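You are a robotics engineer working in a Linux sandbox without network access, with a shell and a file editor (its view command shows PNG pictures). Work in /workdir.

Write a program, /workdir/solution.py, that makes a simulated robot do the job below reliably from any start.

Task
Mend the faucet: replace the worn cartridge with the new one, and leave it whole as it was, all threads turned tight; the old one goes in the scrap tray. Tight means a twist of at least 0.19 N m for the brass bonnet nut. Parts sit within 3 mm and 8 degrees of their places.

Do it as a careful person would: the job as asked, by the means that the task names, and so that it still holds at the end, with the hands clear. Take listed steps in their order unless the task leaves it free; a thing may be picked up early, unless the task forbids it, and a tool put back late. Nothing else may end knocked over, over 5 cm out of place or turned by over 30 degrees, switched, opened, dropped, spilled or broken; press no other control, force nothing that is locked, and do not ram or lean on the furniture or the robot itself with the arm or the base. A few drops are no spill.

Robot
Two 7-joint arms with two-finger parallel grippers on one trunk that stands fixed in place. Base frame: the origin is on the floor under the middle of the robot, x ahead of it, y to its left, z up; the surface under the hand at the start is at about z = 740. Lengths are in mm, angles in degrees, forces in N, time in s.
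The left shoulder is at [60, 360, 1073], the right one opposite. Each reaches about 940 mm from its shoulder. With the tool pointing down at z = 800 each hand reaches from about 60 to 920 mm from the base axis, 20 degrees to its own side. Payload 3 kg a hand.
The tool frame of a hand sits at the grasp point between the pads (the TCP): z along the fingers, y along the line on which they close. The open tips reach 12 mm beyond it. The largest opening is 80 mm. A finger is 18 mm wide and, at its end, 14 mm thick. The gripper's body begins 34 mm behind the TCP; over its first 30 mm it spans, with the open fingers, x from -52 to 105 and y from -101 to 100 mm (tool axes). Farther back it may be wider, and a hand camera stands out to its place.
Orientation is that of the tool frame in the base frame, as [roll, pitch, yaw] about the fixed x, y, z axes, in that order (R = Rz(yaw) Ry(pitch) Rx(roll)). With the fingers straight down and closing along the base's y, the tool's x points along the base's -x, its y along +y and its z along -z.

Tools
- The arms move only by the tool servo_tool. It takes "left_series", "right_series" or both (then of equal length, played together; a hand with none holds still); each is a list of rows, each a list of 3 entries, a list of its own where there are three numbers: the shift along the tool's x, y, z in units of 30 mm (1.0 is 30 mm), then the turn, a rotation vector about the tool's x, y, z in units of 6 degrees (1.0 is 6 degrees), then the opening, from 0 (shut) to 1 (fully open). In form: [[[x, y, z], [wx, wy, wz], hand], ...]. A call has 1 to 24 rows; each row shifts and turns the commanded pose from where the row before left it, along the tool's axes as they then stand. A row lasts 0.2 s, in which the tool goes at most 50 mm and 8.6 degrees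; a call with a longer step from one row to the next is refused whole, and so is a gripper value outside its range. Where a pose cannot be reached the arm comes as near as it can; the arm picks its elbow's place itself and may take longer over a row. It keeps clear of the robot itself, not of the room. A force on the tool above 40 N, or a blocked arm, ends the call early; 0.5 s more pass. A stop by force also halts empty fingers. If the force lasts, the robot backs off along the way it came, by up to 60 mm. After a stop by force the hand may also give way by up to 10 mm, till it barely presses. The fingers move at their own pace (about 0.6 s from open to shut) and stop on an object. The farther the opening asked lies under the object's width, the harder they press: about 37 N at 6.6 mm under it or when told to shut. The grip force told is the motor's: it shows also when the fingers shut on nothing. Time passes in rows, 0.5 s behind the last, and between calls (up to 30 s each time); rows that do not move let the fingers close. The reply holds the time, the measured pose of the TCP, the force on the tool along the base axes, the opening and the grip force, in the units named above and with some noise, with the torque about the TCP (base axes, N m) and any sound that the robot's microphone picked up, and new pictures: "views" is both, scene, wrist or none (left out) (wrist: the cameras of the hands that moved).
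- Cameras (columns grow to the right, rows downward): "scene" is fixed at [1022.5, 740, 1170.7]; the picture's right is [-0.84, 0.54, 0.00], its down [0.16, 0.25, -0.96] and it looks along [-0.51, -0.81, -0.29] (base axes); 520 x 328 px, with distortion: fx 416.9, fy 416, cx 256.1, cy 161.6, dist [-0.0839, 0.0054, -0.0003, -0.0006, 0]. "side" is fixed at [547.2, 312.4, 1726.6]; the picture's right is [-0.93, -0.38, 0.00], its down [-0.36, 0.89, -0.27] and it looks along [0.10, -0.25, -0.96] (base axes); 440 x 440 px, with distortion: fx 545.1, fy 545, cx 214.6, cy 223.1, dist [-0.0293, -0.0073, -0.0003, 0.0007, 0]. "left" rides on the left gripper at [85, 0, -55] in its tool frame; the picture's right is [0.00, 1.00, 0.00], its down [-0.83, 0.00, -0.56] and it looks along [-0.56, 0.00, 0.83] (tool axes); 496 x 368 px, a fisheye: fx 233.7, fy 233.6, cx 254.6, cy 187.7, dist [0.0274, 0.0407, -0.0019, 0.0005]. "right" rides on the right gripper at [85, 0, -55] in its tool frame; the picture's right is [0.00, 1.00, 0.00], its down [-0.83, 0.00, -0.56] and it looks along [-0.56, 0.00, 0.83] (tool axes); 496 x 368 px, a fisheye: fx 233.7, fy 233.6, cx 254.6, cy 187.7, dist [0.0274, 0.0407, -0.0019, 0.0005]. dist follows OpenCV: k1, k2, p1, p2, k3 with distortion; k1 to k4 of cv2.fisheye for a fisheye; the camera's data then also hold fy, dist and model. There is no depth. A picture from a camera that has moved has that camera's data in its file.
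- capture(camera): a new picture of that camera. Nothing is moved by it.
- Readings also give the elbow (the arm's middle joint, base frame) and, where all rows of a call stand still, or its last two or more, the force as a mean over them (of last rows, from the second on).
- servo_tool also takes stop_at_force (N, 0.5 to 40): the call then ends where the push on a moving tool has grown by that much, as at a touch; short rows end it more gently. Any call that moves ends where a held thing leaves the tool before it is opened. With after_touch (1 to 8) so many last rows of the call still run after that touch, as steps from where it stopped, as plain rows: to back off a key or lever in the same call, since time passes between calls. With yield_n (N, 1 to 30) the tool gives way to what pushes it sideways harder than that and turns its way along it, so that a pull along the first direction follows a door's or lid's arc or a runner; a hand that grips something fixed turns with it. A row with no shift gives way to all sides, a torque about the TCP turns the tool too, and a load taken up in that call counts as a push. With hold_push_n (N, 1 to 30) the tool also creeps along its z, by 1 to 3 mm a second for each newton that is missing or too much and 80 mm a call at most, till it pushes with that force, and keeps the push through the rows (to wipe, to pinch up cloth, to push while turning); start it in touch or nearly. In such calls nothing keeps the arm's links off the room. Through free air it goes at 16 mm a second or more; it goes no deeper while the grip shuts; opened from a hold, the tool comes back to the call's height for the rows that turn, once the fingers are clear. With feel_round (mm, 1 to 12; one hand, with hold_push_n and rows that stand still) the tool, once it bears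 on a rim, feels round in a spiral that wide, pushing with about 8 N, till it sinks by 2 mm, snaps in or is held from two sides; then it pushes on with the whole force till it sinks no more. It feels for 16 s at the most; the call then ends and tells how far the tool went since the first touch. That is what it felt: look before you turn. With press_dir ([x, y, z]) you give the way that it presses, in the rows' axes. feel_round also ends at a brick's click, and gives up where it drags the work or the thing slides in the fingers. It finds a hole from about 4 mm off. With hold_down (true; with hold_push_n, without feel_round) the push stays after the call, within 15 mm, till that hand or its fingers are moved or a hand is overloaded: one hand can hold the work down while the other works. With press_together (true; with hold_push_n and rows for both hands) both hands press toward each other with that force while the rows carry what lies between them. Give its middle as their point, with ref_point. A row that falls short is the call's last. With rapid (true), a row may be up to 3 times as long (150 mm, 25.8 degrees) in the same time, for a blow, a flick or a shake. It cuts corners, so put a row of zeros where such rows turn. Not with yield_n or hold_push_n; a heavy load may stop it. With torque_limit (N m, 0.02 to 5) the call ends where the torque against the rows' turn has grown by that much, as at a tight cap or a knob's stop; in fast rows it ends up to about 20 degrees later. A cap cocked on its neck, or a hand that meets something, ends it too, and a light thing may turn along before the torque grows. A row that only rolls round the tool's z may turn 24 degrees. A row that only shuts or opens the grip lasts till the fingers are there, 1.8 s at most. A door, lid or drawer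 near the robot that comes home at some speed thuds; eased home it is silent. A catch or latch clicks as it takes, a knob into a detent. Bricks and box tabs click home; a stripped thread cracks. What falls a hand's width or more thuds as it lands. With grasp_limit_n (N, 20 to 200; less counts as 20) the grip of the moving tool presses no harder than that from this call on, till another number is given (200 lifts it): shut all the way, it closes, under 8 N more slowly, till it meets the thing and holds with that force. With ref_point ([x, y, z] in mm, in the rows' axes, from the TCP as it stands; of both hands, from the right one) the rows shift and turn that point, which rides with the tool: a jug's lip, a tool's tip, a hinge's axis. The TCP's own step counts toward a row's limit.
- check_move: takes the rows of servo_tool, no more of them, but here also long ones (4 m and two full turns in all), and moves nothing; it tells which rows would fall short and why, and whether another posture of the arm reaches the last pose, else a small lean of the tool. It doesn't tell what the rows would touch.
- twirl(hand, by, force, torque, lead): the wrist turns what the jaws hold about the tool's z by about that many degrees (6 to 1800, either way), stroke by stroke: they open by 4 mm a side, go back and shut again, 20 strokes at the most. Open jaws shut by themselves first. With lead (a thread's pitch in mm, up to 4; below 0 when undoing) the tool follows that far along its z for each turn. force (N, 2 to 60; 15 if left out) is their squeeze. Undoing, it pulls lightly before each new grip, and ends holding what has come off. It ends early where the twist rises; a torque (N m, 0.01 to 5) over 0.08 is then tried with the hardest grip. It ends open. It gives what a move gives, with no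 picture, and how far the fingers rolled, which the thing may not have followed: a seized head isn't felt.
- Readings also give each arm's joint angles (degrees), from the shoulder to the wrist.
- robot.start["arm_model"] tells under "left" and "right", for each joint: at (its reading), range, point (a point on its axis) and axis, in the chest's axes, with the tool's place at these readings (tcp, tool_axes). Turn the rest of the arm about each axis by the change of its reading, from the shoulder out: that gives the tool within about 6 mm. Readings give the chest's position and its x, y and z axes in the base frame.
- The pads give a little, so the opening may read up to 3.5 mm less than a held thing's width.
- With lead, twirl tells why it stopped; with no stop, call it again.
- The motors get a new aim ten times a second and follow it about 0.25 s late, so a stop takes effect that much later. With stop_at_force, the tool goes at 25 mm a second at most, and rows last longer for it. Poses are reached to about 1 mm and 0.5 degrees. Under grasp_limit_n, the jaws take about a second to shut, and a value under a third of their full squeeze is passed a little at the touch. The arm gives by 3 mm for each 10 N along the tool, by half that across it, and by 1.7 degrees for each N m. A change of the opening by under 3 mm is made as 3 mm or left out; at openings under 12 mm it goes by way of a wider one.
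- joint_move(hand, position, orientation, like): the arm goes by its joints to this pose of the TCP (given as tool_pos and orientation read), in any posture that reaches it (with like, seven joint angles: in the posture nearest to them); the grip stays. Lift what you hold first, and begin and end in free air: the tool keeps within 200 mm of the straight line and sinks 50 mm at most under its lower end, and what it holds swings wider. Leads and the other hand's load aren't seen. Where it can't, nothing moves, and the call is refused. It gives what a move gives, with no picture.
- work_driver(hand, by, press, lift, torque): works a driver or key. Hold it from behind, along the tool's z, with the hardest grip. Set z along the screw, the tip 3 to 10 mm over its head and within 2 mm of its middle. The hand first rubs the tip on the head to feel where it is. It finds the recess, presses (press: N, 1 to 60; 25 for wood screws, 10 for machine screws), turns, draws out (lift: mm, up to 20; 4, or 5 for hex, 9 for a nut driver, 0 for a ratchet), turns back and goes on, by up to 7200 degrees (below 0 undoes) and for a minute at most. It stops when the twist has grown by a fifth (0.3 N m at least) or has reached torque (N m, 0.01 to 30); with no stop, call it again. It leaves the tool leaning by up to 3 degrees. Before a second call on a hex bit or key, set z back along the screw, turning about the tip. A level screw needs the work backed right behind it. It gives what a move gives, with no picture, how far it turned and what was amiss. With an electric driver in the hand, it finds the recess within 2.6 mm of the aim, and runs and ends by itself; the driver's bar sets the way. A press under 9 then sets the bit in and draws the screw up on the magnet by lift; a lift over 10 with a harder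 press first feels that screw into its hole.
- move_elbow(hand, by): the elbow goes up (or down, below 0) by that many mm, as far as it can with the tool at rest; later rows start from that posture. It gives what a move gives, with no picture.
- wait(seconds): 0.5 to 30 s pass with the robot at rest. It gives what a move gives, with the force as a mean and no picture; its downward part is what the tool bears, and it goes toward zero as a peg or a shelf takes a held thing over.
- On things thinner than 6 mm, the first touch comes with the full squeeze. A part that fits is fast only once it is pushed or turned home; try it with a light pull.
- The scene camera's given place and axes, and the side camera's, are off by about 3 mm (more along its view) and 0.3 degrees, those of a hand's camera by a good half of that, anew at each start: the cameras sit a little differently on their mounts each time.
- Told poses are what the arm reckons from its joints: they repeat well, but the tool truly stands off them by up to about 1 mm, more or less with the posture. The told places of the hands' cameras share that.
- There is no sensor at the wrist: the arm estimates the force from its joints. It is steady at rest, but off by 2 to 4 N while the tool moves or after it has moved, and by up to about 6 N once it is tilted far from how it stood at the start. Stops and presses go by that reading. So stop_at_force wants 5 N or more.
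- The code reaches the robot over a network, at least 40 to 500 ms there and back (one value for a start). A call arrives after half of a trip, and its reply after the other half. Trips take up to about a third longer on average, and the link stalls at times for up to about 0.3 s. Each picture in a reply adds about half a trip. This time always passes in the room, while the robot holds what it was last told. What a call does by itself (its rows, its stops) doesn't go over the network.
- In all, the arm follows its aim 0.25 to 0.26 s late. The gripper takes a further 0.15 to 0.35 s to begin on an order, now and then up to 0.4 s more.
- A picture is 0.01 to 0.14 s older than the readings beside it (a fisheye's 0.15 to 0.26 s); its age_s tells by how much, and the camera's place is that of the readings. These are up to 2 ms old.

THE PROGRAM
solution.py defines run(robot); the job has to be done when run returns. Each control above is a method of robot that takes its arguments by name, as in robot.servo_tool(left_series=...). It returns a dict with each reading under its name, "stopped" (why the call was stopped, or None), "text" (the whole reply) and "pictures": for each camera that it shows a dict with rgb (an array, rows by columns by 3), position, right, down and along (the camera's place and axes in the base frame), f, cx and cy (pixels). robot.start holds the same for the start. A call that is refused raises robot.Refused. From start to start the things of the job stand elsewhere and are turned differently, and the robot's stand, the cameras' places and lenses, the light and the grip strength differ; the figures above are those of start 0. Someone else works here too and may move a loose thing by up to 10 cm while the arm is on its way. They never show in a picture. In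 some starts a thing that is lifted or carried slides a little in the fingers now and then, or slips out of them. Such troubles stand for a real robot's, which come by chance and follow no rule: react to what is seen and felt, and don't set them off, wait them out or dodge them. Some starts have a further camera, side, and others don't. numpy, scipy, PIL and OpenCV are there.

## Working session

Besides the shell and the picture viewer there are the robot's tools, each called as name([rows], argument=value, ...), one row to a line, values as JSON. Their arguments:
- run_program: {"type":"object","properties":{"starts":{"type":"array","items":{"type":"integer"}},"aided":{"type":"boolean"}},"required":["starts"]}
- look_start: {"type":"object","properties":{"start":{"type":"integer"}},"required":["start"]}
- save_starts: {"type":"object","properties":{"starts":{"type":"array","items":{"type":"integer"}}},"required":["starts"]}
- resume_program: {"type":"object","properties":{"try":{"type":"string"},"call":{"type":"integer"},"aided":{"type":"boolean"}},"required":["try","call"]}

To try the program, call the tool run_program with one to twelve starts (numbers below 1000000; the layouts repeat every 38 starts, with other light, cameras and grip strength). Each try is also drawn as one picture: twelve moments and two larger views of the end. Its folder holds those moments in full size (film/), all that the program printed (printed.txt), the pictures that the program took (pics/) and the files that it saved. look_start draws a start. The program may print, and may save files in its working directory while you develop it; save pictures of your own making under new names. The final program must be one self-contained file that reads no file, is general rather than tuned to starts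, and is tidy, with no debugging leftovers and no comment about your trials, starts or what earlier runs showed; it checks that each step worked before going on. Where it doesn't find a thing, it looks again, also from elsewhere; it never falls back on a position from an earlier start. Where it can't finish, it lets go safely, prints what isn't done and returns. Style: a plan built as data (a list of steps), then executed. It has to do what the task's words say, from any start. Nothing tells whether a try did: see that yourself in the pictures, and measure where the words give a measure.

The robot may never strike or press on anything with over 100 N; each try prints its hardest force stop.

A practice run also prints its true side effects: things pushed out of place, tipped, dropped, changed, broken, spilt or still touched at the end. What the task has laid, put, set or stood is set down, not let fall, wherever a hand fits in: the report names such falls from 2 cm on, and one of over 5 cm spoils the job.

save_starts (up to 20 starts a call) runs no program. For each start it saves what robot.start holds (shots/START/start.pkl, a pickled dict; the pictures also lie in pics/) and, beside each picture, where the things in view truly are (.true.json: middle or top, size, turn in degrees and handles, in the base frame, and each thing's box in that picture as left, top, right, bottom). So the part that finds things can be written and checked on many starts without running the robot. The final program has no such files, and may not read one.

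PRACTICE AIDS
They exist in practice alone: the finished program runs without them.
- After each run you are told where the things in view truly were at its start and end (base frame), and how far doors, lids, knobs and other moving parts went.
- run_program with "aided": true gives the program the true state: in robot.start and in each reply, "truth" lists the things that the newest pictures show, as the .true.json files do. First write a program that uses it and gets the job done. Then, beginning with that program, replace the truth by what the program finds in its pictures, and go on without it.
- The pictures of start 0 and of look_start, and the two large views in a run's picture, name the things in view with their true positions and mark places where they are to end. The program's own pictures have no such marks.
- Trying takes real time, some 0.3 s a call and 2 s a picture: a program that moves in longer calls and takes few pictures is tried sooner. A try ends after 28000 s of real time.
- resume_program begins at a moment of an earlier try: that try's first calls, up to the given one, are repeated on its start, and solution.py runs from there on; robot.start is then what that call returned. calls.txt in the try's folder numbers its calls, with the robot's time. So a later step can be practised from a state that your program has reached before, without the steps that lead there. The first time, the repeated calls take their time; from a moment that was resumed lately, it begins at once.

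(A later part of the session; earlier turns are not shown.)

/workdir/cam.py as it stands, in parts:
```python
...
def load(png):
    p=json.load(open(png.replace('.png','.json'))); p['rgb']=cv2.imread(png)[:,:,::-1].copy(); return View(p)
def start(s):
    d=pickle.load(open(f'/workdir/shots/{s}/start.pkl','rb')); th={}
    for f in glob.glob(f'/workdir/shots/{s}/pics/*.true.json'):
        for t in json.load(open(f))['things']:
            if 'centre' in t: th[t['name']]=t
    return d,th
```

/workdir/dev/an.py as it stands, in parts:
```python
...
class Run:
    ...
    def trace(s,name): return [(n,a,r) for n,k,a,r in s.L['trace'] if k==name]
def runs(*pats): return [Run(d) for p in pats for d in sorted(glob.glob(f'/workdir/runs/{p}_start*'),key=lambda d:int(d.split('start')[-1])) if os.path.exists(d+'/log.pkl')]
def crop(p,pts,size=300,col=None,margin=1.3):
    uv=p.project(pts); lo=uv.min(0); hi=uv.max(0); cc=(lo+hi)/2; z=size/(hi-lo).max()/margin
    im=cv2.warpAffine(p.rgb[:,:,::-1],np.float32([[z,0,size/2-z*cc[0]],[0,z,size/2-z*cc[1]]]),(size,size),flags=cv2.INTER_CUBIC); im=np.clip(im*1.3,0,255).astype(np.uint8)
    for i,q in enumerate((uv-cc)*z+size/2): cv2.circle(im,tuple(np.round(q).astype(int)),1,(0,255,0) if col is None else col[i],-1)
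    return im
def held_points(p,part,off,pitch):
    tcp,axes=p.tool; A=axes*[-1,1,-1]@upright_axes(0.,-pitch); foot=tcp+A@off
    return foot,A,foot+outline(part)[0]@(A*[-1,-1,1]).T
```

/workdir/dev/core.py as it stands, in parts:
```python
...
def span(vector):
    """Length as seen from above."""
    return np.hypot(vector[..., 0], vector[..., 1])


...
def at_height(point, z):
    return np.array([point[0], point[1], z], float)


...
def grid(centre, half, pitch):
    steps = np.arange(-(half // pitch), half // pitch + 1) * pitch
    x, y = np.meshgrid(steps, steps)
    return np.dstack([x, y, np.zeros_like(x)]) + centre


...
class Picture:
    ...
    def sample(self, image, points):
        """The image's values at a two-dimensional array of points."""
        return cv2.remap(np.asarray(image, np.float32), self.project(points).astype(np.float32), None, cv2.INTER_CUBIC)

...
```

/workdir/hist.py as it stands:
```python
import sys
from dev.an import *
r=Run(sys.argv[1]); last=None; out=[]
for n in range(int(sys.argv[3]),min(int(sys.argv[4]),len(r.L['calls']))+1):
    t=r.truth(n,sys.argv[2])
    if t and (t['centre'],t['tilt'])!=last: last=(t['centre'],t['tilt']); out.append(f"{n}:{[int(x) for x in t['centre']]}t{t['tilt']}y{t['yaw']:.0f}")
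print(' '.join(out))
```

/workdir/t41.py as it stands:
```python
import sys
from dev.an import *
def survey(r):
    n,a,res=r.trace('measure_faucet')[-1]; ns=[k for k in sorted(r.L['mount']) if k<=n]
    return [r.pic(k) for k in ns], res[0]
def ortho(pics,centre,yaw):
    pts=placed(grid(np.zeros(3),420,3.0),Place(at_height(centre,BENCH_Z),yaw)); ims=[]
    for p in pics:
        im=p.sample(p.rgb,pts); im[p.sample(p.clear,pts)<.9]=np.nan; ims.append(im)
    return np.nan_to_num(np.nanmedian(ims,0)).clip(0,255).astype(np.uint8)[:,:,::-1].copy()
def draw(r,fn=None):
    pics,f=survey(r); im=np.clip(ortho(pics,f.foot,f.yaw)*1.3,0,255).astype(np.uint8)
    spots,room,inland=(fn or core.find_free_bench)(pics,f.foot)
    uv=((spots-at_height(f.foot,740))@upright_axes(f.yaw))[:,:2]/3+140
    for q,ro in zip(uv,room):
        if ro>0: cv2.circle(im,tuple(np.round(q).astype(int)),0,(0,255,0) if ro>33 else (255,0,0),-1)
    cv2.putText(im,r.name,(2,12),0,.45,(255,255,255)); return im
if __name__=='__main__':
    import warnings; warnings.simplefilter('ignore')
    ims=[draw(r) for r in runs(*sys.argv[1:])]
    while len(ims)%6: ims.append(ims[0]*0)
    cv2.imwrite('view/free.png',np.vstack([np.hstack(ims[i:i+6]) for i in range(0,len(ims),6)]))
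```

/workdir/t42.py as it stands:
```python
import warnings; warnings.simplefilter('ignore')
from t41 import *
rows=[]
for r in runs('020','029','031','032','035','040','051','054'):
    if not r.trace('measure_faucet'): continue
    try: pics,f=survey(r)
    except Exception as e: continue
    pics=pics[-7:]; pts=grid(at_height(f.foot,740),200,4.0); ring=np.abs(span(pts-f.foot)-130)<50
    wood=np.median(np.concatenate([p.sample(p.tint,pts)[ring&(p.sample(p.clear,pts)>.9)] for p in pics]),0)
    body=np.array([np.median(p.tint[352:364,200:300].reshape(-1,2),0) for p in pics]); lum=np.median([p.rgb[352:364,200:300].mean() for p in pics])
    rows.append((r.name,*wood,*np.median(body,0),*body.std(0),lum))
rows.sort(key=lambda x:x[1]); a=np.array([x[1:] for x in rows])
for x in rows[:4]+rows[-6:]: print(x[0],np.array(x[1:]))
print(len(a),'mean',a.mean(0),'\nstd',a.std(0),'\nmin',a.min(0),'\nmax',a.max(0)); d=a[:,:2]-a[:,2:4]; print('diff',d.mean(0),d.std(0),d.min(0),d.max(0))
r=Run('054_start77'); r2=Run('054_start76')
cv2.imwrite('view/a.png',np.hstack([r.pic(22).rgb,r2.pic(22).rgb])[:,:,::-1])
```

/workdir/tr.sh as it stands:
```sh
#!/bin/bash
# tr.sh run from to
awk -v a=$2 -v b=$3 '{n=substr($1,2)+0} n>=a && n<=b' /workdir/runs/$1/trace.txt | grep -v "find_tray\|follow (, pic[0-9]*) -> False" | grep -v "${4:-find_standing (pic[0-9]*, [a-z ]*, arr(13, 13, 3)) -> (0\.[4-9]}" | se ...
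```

View /workdir/view/a.png

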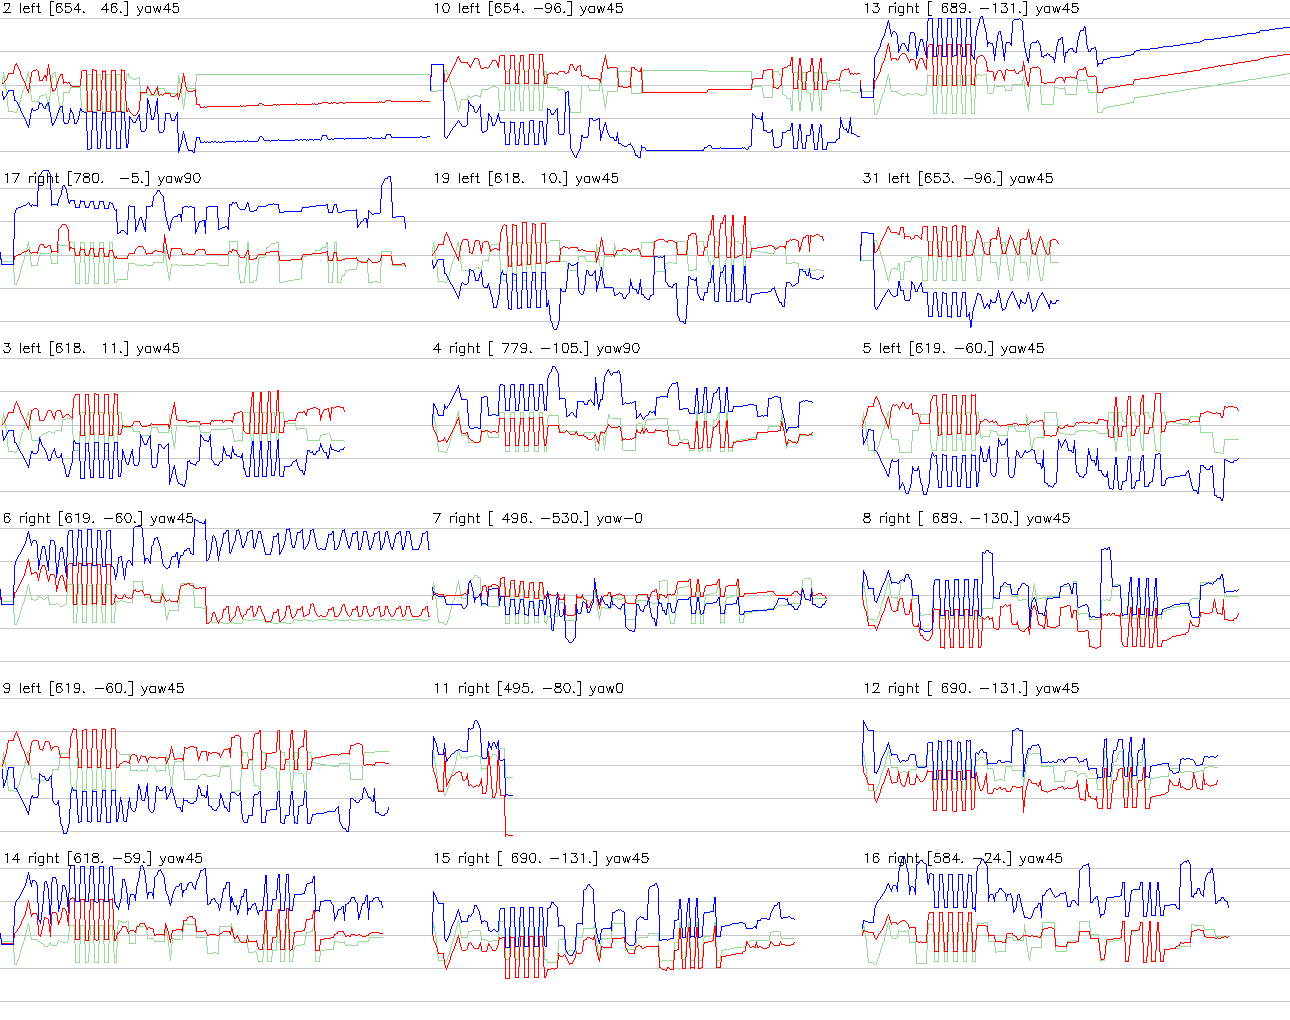

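```bash
cd /workdir; sed -i "s/runs('020','029'/runs('029'/" t42.py; python3 t42.py
```

```text
051_start75 [  0.17   0.33   0.05   0.09   0.02   0.02 101.81]
051_start68 [ 0.19  0.35  0.06  0.13  0.02  0.02 99.84]
031_start15 [ 0.19  0.36  0.08  0.15  0.02  0.04 92.67]
031_start6 [  0.19   0.34   0.08   0.1    0.03   0.03 123.38]
054_start86 [ 0.26  0.43  0.16  0.18  0.02  0.02 92.15]
035_start5 [ 0.27  0.4   0.16  0.15  0.02  0.02 82.32]
031_start5 [ 0.27  0.4   0.16  0.16  0.02  0.02 81.56]
054_start80 [ 0.28  0.4   0.15  0.15  0.02  0.04 83.37]
029_start2 [  0.31   0.43   0.18   0.17   0.02   0.02 107.69]
054_start77 [  0.46   0.55   0.36   0.31   0.02   0.03 105.77]
60 mean [  0.24   0.39   0.12   0.15   0.02   0.03 101.8 ] 
std [ 0.04  0.03  0.04  0.03  0.01  0.01 13.74] 
min [ 0.17  0.33  0.05  0.08  0.01  0.01 81.56] 
max [  0.46   0.55   0.36   0.31   0.04   0.06 139.73]
diff [0.12 0.24] [0.01 0.02] [0.1  0.21] [0.14 0.28]
```

View /workdir/view/a.png

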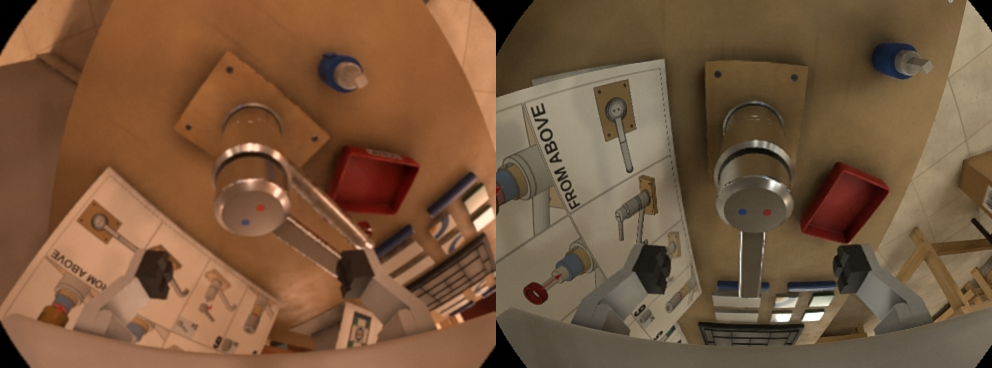

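save_starts(starts=[77,100,101,102,103,104,105,106,107,108,109,110,111,112,113,114,115,116,117,118])

```text
shots/77: start.pkl, pics/000_scene.true.json, pics/000_right.true.json, pics/000_left.true.json, pics/000_side.true.json
shots/100: start.pkl, pics/000_scene.true.json, pics/000_right.true.json, pics/000_left.true.json, pics/000_side.true.json
shots/101: start.pkl, pics/000_scene.true.json, pics/000_right.true.json, pics/000_left.true.json, pics/000_side.true.json
shots/102: start.pkl, pics/000_scene.true.json, pics/000_right.true.json, pics/000_left.true.json, pics/000_side.true.json
shots/103: start.pkl, pics/000_scene.true.json, pics/000_right.true.json, pics/000_left.true.json, pics/000_side.true.json
shots/104: start.pkl, pics/000_scene.true.json, pics/000_right.true.json, pics/000_left.true.json, pics/000_side.true.json
shots/105: start.pkl, pics/000_scene.true.json, pics/000_right.true.json, pics/000_left.true.json, pics/000_side.true.json
shots/106: start.pkl, pics/000_scene.true.json, pics/000_right.true.json, pics/000_left.true.json, pics/000_side.true.json
shots/107: start.pkl, pics/000_scene.true.json, pics/000_right.true.json, pics/000_left.true.json, pics/000_side.true.json
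shots/108: start.pkl, pics/000_scene.true.json, pics/000_right.true.json, pics/000_left.true.json, pics/000_side.true.json
shots/109: start.pkl, pics/000_scene.true.json, pics/000_right.true.json, pics/000_left.true.json, pics/000_side.true.json
shots/110: start.pkl, pics/000_scene.true.json, pics/000_right.true.json, pics/000_left.true.json, pics/000_side.true.json
shots/111: start.pkl, pics/000_scene.true.json, pics/000_right.true.json, pics/000_left.true.json, pics/000_side.true.json
shots/112: start.pkl, pics/000_scene.true.json, pics/000_right.true.json, pics/000_left.true.json, pics/000_side.true.json
shots/113: start.pkl, pics/000_scene.true.json, pics/000_right.true.json, pics/000_left.true.json, pics/000_side.true.json
shots/114: start.pkl, pics/000_scene.true.json, pics/000_right.true.json, pics/000_left.true.json, pics/000_side.true.json
shots/115: start.pkl, pics/000_scene.true.json, pics/000_right.true.json, pics/000_left.true.json, pics/000_side.true.json
shots/116: start.pkl, pics/000_scene.true.json, pics/000_right.true.json, pics/000_left.true.json, pics/000_side.true.json
shots/117: start.pkl, pics/000_scene.true.json, pics/000_right.true.json, pics/000_left.true.json, pics/000_side.true.json
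shots/118: start.pkl, pics/000_scene.true.json, pics/000_right.true.json, pics/000_left.true.json, pics/000_side.true.json
```

```bash
cd /workdir; cat > t43.py <<'EOF'
from dev.an import *
rows=[]
for d in sorted(glob.glob('shots/*'),key=lambda d:int(d.split('/')[1])):
    s=pickle.load(open(d+'/start.pkl','rb'))
    for c,data in s['pictures'].items():
        p=Picture(data); hand=c in('left','right')
        med=np.median(p.tint[p.clear>0] if hand else p.tint.reshape(-1,2),0)
        body=np.median(p.tint[352:364,200:300].reshape(-1,2),0) if hand else med*0
        rows.append((d,c,*med,*body,np.median(p.rgb),data['cx'],data['cy'],data['f'],p.rgb.shape[0],p.rgb.shape[1]))
for c in ('scene','side','left','right'):
    rs=[r for r in rows if r[1]==c]; a=np.array([r[2:] for r in rs]); print(c,len(a),'med',np.median(a,0),'\n  min',a.min(0),'\n  max',a.max(0))
    k=slice(0,2) if c[0]=='s' else slice(2,4); dev=np.linalg.norm(a[:,k]-np.median(a[:,k],0),axis=1)
    for i in np.argsort(-dev)[:4]: print('    ',rs[i][0],a[i,:5])
EOF
python3 t43.py
```

```text
scene 60 med [  0.12   0.17   0.     0.    88.5  256.1  161.6  416.9  328.   520.  ] 
  min [  0.03   0.09   0.     0.    74.   256.1  161.6  398.8  328.   520.  ] 
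  max [  0.2    0.24   0.     0.   120.   256.1  161.6  416.9  328.   520.  ]
     shots/13 [ 0.2   0.24  0.    0.   98.  ]
     shots/15 [ 0.03  0.12  0.    0.   83.  ]
     shots/16 [ 0.07  0.1   0.    0.   93.  ]
     shots/113 [ 0.18  0.23  0.    0.   86.  ]
side 60 med [  0.15   0.23   0.     0.    89.   214.6  223.1  510.9  440.   440.  ] 
  min [  0.06   0.12   0.     0.    69.   214.6  223.1  371.9  440.   440.  ] 
  max [  0.23   0.29   0.     0.   113.   214.6  223.1  577.9  440.   440.  ]
     shots/38 [  0.06   0.12   0.     0.   100.  ]
     shots/16 [ 0.07  0.12  0.    0.   87.  ]
     shots/27 [ 0.23  0.29  0.    0.   78.  ]
     shots/22 [ 0.09  0.16  0.    0.   85.  ]
left 60 med [  0.17   0.25   0.11   0.15  91.   254.6  187.7  233.7  368.   496.  ] 
  min [  0.11   0.19   0.05   0.07  79.   254.6  187.7  233.7  368.   496.  ] 
  max [  0.29   0.35   0.25   0.24 113.   254.6  187.7  233.7  368.   496.  ]
     shots/102 [ 0.29  0.32  0.25  0.24 93.  ]
     shots/2 [ 0.25  0.31  0.21  0.23 81.  ]
     shots/4 [ 0.15  0.29  0.05  0.08 85.  ]
     shots/16 [  0.17   0.24   0.08   0.07 101.  ]
right 60 med [  0.17   0.25   0.09   0.13  81.   254.6  187.7  233.7  368.   496.  ] 
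  min [  0.13   0.18   0.04   0.05  60.   254.6  187.7  233.7  368.   496.  ] 
  max [  0.39   0.39   0.33   0.26 107.   254.6  187.7  233.7  368.   496.  ]
     shots/77 [ 0.39  0.39  0.33  0.26 86.  ]
     shots/115 [ 0.21  0.28  0.18  0.21 97.  ]
     shots/105 [ 0.28  0.3   0.19  0.16 76.  ]
     shots/103 [ 0.24  0.27  0.18  0.17 67.  ]
```

```bash
cd /workdir; cat > t44.py <<'EOF'
import warnings; warnings.simplefilter('ignore')
from t41 import *
D=[]
for r in runs('051','054'):
    f=r.L['bench']['faucet']; pts=grid(at_height(f.foot,740),200,4.0); ring=np.abs(span(pts-f.foot)-130)<50; rows=[]
    for n in sorted(r.L['mount']):
        if r.L['mount'][n][0]!=r.L['side']: continue
        p=r.pic(n); seen=ring&(p.sample(p.clear,pts)>.9)
        if seen.sum()<1000: continue
        rows.append((*np.median(p.sample(p.tint,pts)[seen],0),*np.median(p.tint[352:364,200:300],(0,1)),*np.median(p.tint[356:364,100:400],(0,1)),p.rgb[352:364,200:300].mean()))
    a=np.array(rows); D.append(a-np.median(a,0))
    if r.start in (77,76,58,81): print(r.name,len(a),np.median(a,0),a.std(0),'first',a[0])
D=np.concatenate(D); print(D.std(0),np.percentile(D,[0.5,99.5],0)); print(np.corrcoef(D.T))
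EOF
python3 t44.py
```

```text
051_start58 52 [  0.27   0.41   0.13   0.15   0.12   0.14 124.7 ] [ 0.    0.01  0.02  0.03  0.02  0.03 19.69] first [  0.27   0.41   0.12   0.14   0.12   0.14 145.78]
054_start76 51 [ 0.23  0.42  0.08  0.15  0.08  0.15 90.18] [ 0.01  0.04  0.02  0.02  0.02  0.02 18.06] first [  0.22   0.4    0.06   0.12   0.06   0.12 131.46]
054_start77 13 [  0.46   0.54   0.35   0.31   0.34   0.28 104.1 ] [0.03 0.07 0.02 0.03 0.02 0.02 9.04] first [  0.47   0.56   0.32   0.27   0.32   0.27 114.84]
054_start81 43 [  0.21   0.41   0.1    0.17   0.08   0.14 114.14] [ 0.02  0.07  0.02  0.03  0.02  0.02 17.63] first [ 0.22  0.41  0.13  0.19  0.08  0.14 87.  ]
[ 0.01  0.03  0.02  0.03  0.02  0.02 17.48] [[ -0.09  -0.19  -0.06  -0.09  -0.06  -0.07 -41.59]
 [  0.07   0.04   0.07   0.1    0.04   0.07  58.59]]
[[ 1.    0.68  0.1   0.04  0.1   0.04  0.07]
 [ 0.68  1.    0.03 -0.01  0.07  0.    0.04]
 [ 0.1   0.03  1.    0.92  0.78  0.7  -0.54]
 [ 0.04 -0.01  0.92  1.    0.73  0.77 -0.56]
 [ 0.1   0.07  0.78  0.73  1.    0.9  -0.49]
 [ 0.04  0.    0.7   0.77  0.9   1.   -0.51]
 [ 0.07  0.04 -0.54 -0.56 -0.49 -0.51  1.  ]]
```

```bash
cd /workdir; python3 hist.py 054_start82 lever 0 400; grep -n "best_pose (, lever\|follow.*True" runs/054_start82/trace.txt | cut -c1-150; ./tr.sh 054_start82 291 317 | cut -c1-170
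```

```text
0:[664, -130, 760]t0y-132 1:[644, -35, 879]t4y-135 33:[644, -35, 893]t4y-135 34:[643, -35, 931]t4y-135 35:[620, -203, 932]t4y-135 37:[612, -211, 935]t0y-135 38:[612, -211, 934]t0y-135 39:[615, -208, 855]t0y-135 40:[618, -205, 765]t0y-135 41:[619, -205, 760]t0y-135 42:[618, -205, 760]t0y-135 128:[627, -190, 760]t0y-135 129:[654, -148, 760]t0y-132 130:[664, -130, 760]t0y-132
41:[34] best_pose (, lever, arr(1, 4, 5), arr(4620, 3), arr(4620,), arr(4620,), arr(4620,), 28) -> ([ 594.46 -228.37  761.  ], 44.96, 0.00)
50:[36] best_pose (, lever, arr(1, 4, 5), arr(4620, 3), arr(4620,), arr(4620,), arr(4620,), 28) -> ([ 593.62 -229.5   761.25], 44.96, 3.24)
325:[178] follow (, pic178) -> True
532:[300] best_pose (, lever, arr(1, 3, 5), arr(70, 3), arr(70,), arr(70,), arr(70,), 15) -> ([ 641.04 -155.96  761.  ], 63.97, 8.00)
554:[309] best_pose (, lever, arr(1, 3, 5), arr(70, 3), arr(70,), arr(70,), arr(70,), 15) -> ([ 641.37 -155.79  761.  ], 63.97, 8.00)
576:[318] best_pose (, lever, arr(1, 3, 5), arr(70, 3), arr(70,), arr(70,), arr(70,), 15) -> ([ 641.06 -156.01  761.  ], 63.97, 8.00)
598:[327] best_pose (, lever, arr(1, 3, 5), arr(70, 3), arr(70,), arr(70,), arr(70,), 15) -> ([ 641.44 -155.51  761.  ], 63.97, 8.00)
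[291] find_standing (pic291, dome) -> (0.56, [618.49 -60.13 810.  ])
[291] STEP push the lever back on
[291] > lower_onto_faucet (, lever)
[291] > take (, lever)
[292]    mv2 t552.1 [619.4, -61.9, 935.3] [179.9, -0.4, -74.9] F[-1.1, 0.6, -0.3] Tz-0.1 g68.0   
[292] > read_yaw (, lever)
[293]    mv15 t555.9 [640.9, -156.5, 934.2] [-180.0, -0.2, 19.4] F[-1.8, 0.0, -1.3] Tz0.17 g68.0   
[295]    mv14 t559.8 [641.0, -156.5, 935.4] [179.9, 0.3, -70.9] F[-2.3, 0.5, 1.0] Tz-0.04 g68.0   
[297]    mv14 t563.8 [640.8, -156.4, 935.2] [179.9, -0.2, -160.6] F[-1.9, 0.7, 0.5] Tz-0.04 g68.0   
[299]    mv14 t567.7 [640.8, -156.1, 935.1] [179.8, 0.1, 109.6] F[-2.6, -1.6, 1.1] Tz-0.05 g68.0   
[300] find_standing (pic294, lever) -> (0.52, [ 641.15 -156.12  740.  ])
[300] find_standing (pic296, worn cartridge) -> (0.15, [564.28 104.36 744.  ])
[300] find_standing (pic296, worn cartridge) -> (0.32, [569.99  87.3  744.  ])
[300] find_standing (pic296, lever) -> (0.50, [ 641.07 -156.27  740.  ])
[300] find_standing (pic298, lever) -> (0.60, [ 641.01 -156.13  740.  ])
[300] find_standing (pic300, lever) -> (0.60, [ 641.04 -155.96  740.  ])
[300] peak_yaw (arr(360,)) -> 47.97
[300] best_pose (, lever, 15) -> ([ 641.04 -155.96  761.  ], 63.97, 8.00)
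[301]    mv19 t574.0 [629.9, -177.3, 935.1] [179.9, 7.9, -116.1] F[-1.1, -1.1, 0.6] Tz-0.02 g68.0   
[302] find_standing (pic302, worn cartridge) -> (0.28, [562.03 103.8  744.  ])
[302] find_standing (pic302, worn cartridge) -> (0.29, [431.02 105.74 740.  ])
[303]    mv3 t576.3 [635.9, -166.5, 847.2] [179.9, 8.0, -116.1] F[-2.5, -0.3, 1.2] Tz-0.02 g68.0   
[304]    mv10 t579.1 [638.0, -162.1, 808.2] [179.9, 7.9, -116.1] F[-1.4, -0.3, 1.0] Tz0.12 g68.0 {'saf': 7}  
[306]    mv1 t580.7 [638.0, -162.3, 808.3] [179.9, 7.9, -116.1] F[-1.4, -0.3, 0.8] Tz0.1 g68.0   
[307]    mv12 t583.7 [640.7, -157.4, 771.3] [179.8, 7.9, -116.1] F[-2.8, 0.2, 2.7] Tz0.02 g68.0 {'saf': 7} STOP row 11 : force 
[308]    mv3 t585.0 [640.8, -157.5, 771.4] [179.9, 7.9, -116.1] F[-3.3, -0.9, 2.3] Tz0.03 g68.0 {'saf': 7} STOP row 2 : force 
[308] PRINT While trying to push the lever back on: something is in the way of the hand.
[308] STEP push the lever back on
[308] > lower_onto_faucet (, lever)
[308] > take (, lever)
[309]    mv5 t586.7 [630.3, -178.3, 934.4] [179.9, 7.9, -116.2] F[-0.6, -0.5, 0.3] Tz0.01 g68.0   
[309] best_pose (, lever, 15) -> ([ 641.37 -155.79  761.  ], 63.97, 8.00)
[310]    mv2 t587.9 [630.5, -178.1, 934.4] [179.9, 7.9, -116.2] F[-0.7, -0.6, 0.6] Tz-0.01 g68.0   
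[311] find_standing (pic311, worn cartridge) -> (0.25, [560.7  103.47 744.  ])
[311] find_standing (pic311, worn cartridge) -> (0.30, [433.31 110.03 740.  ])
[312]    mv3 t590.2 [636.6, -166.1, 848.4] [-179.8, 8.1, -115.7] F[-1.9, -0.4, 1.5] Tz-0.06 g68.0   
[313]    mv10 t593.0 [638.5, -162.1, 808.1] [-179.8, 8.0, -115.8] F[-1.1, 0.0, 1.1] Tz0.13 g68.0 {'saf': 7}  
[315]    mv1 t594.5 [638.6, -162.1, 808.0] [-179.8, 8.0, -115.8] F[-1.1, 0.1, 1.1] Tz0.13 g68.0   
[316]    mv12 t597.5 [640.0, -156.6, 771.6] [180.0, 8.0, -116.2] F[-1.7, 0.4, 1.5] Tz0.05 g68.0 {'saf': 7} STOP row 11 : force 
[317]    mv3 t598.8 [640.3, -156.5, 771.6] [-179.9, 8.0, -116.3] F[-1.4, -0.5, 1.9] Tz0.12 g68.0 {'saf': 7} STOP row 2 : force 
[317] PRINT While trying to push the lever back on: something is in the way of the hand.
[317] STEP push the lever back on
[317] > lower_onto_faucet (, lever)
[317] > take (, lever)
```

View /workdir/runs/054_start82/film.png

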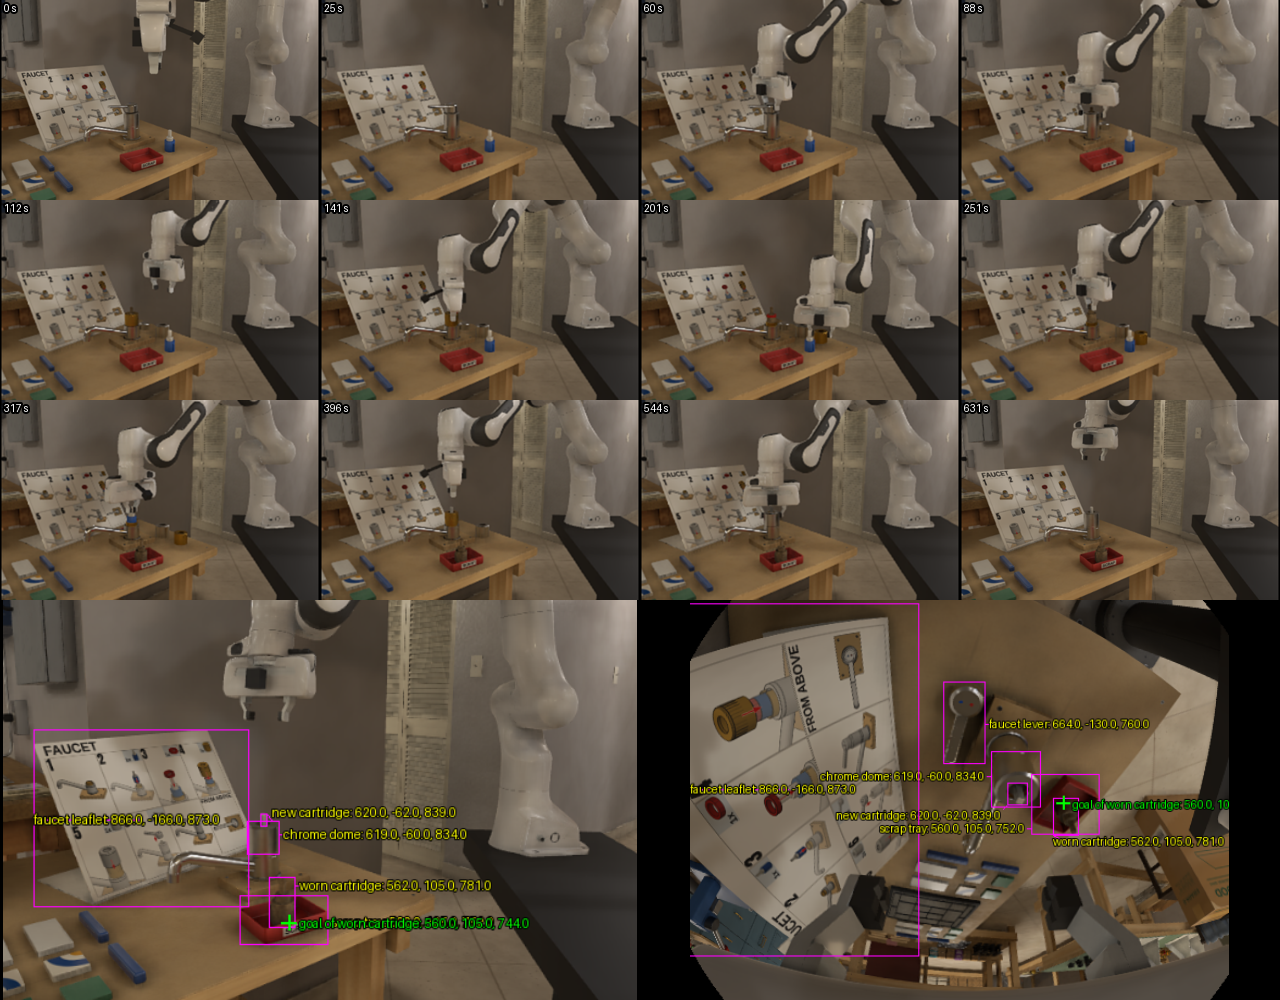

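```bash
cd /workdir; python3 hist.py 054_start79 dome 50 400 | cut -c1-600; ./tr.sh 054_start79 312 321 | cut -c1-150; cat > t45.py <<'EOF'
from dev.an import *
S={}
for r in runs('040','051','054'):
    for n,a,res in r.trace('find_held'): S.setdefault(a[1].part.name,[]).append((res[0],r.name,n,a[1],res))
ims=[]
for k,v in S.items():
    v.sort(key=lambda x:x[0]); print(k,len(v),[round(x[0],2) for x in v[:8]],round(v[len(v)//2][0],2))
for sc,name,n,hold,res in S['lever'][:4]+S['lever'][-1:]:
    p=Run(name).pic(n); ims.append(crop(p,held_points(p,LEVER,res[1],res[2])[2])); print(name,n,res)
cv2.imwrite('view/a.png',np.hstack(ims))
EOF
python3 t45.py
```

```text
50:[619, 11, 834]t0y-135 52:[618, 11, 848]t0y-135 53:[618, 11, 921]t0y-135 54:[558, 95, 921]t0y-105 56:[559, 95, 859]t0y-105 57:[558, 94, 770]t0y-105 58:[558, 94, 764]t0y-105 314:[557, 96, 764]t0y-105 315:[530, 185, 764]t0y-106 346:[530, 185, 921]t0y-106 347:[618, 10, 921]t0y-61 349:[618, 10, 921]t1y-61 350:[619, 11, 882]t1y-61 351:[619, 11, 881]t1y-61 352:[619, 11, 835]t0y-61 353:[619, 11, 834]t0y-61
[312]    mv4 t571.3 [555.9, 94.8, 935.1] [-179.9, 0.1, 120.0] F[0.9, 1.1, 2.4] Tz-0.17 g78.0   
[314]    mv3 t573.4 [556.6, 94.4, 846.8] [-179.9, 0.0, 120.0] F[-0.5, 1.5, 2.4] Tz-0.02 g78.0   
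[315]    mv9 t576.0 [556.4, 94.3, 814.0] [-179.9, 0.0, 120.0] F[1.5, 1.0, 1.3] Tz-0.01 g78.0 {'saf': 7}  
[316] find_standing (pic316, dome) -> (0.06, [551.59 101.16 740.  ])
[316] find_standing (pic316, dome) -> (0.28, [679.31   3.18 757.  ])
[317]    mv1 t578.2 [556.5, 95.0, 814.1] [-179.9, 0.1, 120.0] F[0.3, 0.8, 0.1] Tz-0.05 g78.0   
[318]    mv9 t580.8 [557.4, 95.2, 778.2] [-179.9, 0.0, 120.0] F[2.0, 1.7, 1.9] Tz0.04 g78.0 {'saf': 7}  
[318] > grip (, dome)
[319]    mv1 t582.6 [557.3, 95.0, 778.2] [-179.9, 0.0, 120.0] F[1.9, 1.6, 1.9] Tz0.03 g0.0   
[320]    mv1 t584.2 [557.3, 95.0, 778.2] [-179.9, 0.0, 120.0] F[2.0, 1.5, 1.9] Tz0.04 g77.2   
[320] PRINT While trying to push the dome back on: the dome did not come between the jaws.
[320] > stand_up (, dome)
[320] > locate (, dome)
[321]    mv5 t586.1 [557.0, 94.7, 935.4] [-179.9, 0.1, 120.0] F[1.6, 0.2, 0.7] Tz-0.24 g77.2   
lever 96 [np.float64(0.32), np.float64(0.35), np.float64(0.37), np.float64(0.37), np.float64(0.38), np.float64(0.38), np.float64(0.39), np.float64(0.39)] 0.46
dome 67 [np.float64(0.45), np.float64(0.46), np.float64(0.47), np.float64(0.48), np.float64(0.48), np.float64(0.49), np.float64(0.5), np.float64(0.51)] 0.56
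nut 68 [np.float64(0.63), np.float64(0.64), np.float64(0.65), np.float64(0.65), np.float64(0.65), np.float64(0.66), np.float64(0.67), np.float64(0.67)] 0.71
ring 68 [np.float64(0.49), np.float64(0.51), np.float64(0.51), np.float64(0.52), np.float64(0.54), np.float64(0.54), np.float64(0.55), np.float64(0.55)] 0.61
worn cartridge 39 [np.float64(0.45), np.float64(0.48), np.float64(0.48), np.float64(0.48), np.float64(0.49), np.float64(0.49), np.float64(0.49), np.float64(0.5)] 0.55
new cartridge 34 [np.float64(0.55), np.float64(0.56), np.float64(0.57), np.float64(0.58), np.float64(0.58), np.float64(0.59), np.float64(0.59), np.float64(0.6)] 0.66
054_start80 310 (np.float64(0.31830227767013647), array([ -4.37,   0.78, -20.62]), np.float64(-13.036349016549547))
040_start24 298 (np.float64(0.347828968144478), array([ -0.24,   0.18, -21.92]), np.float64(-0.20923880765408864))
040_start21 310 (np.float64(0.3667084498864821), array([ -0.24,   0.16, -21.27]), np.float64(0.09169608431659379))
040_start25 37 (np.float64(0.37209644850592855), array([ -0.89,  -0.06, -20.55]), np.float64(-3.883287427028379))
051_start72 36 (np.float64(0.5420784993534696), array([  1.22,   0.12, -20.1 ]), np.float64(2.8703295512677522))
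```

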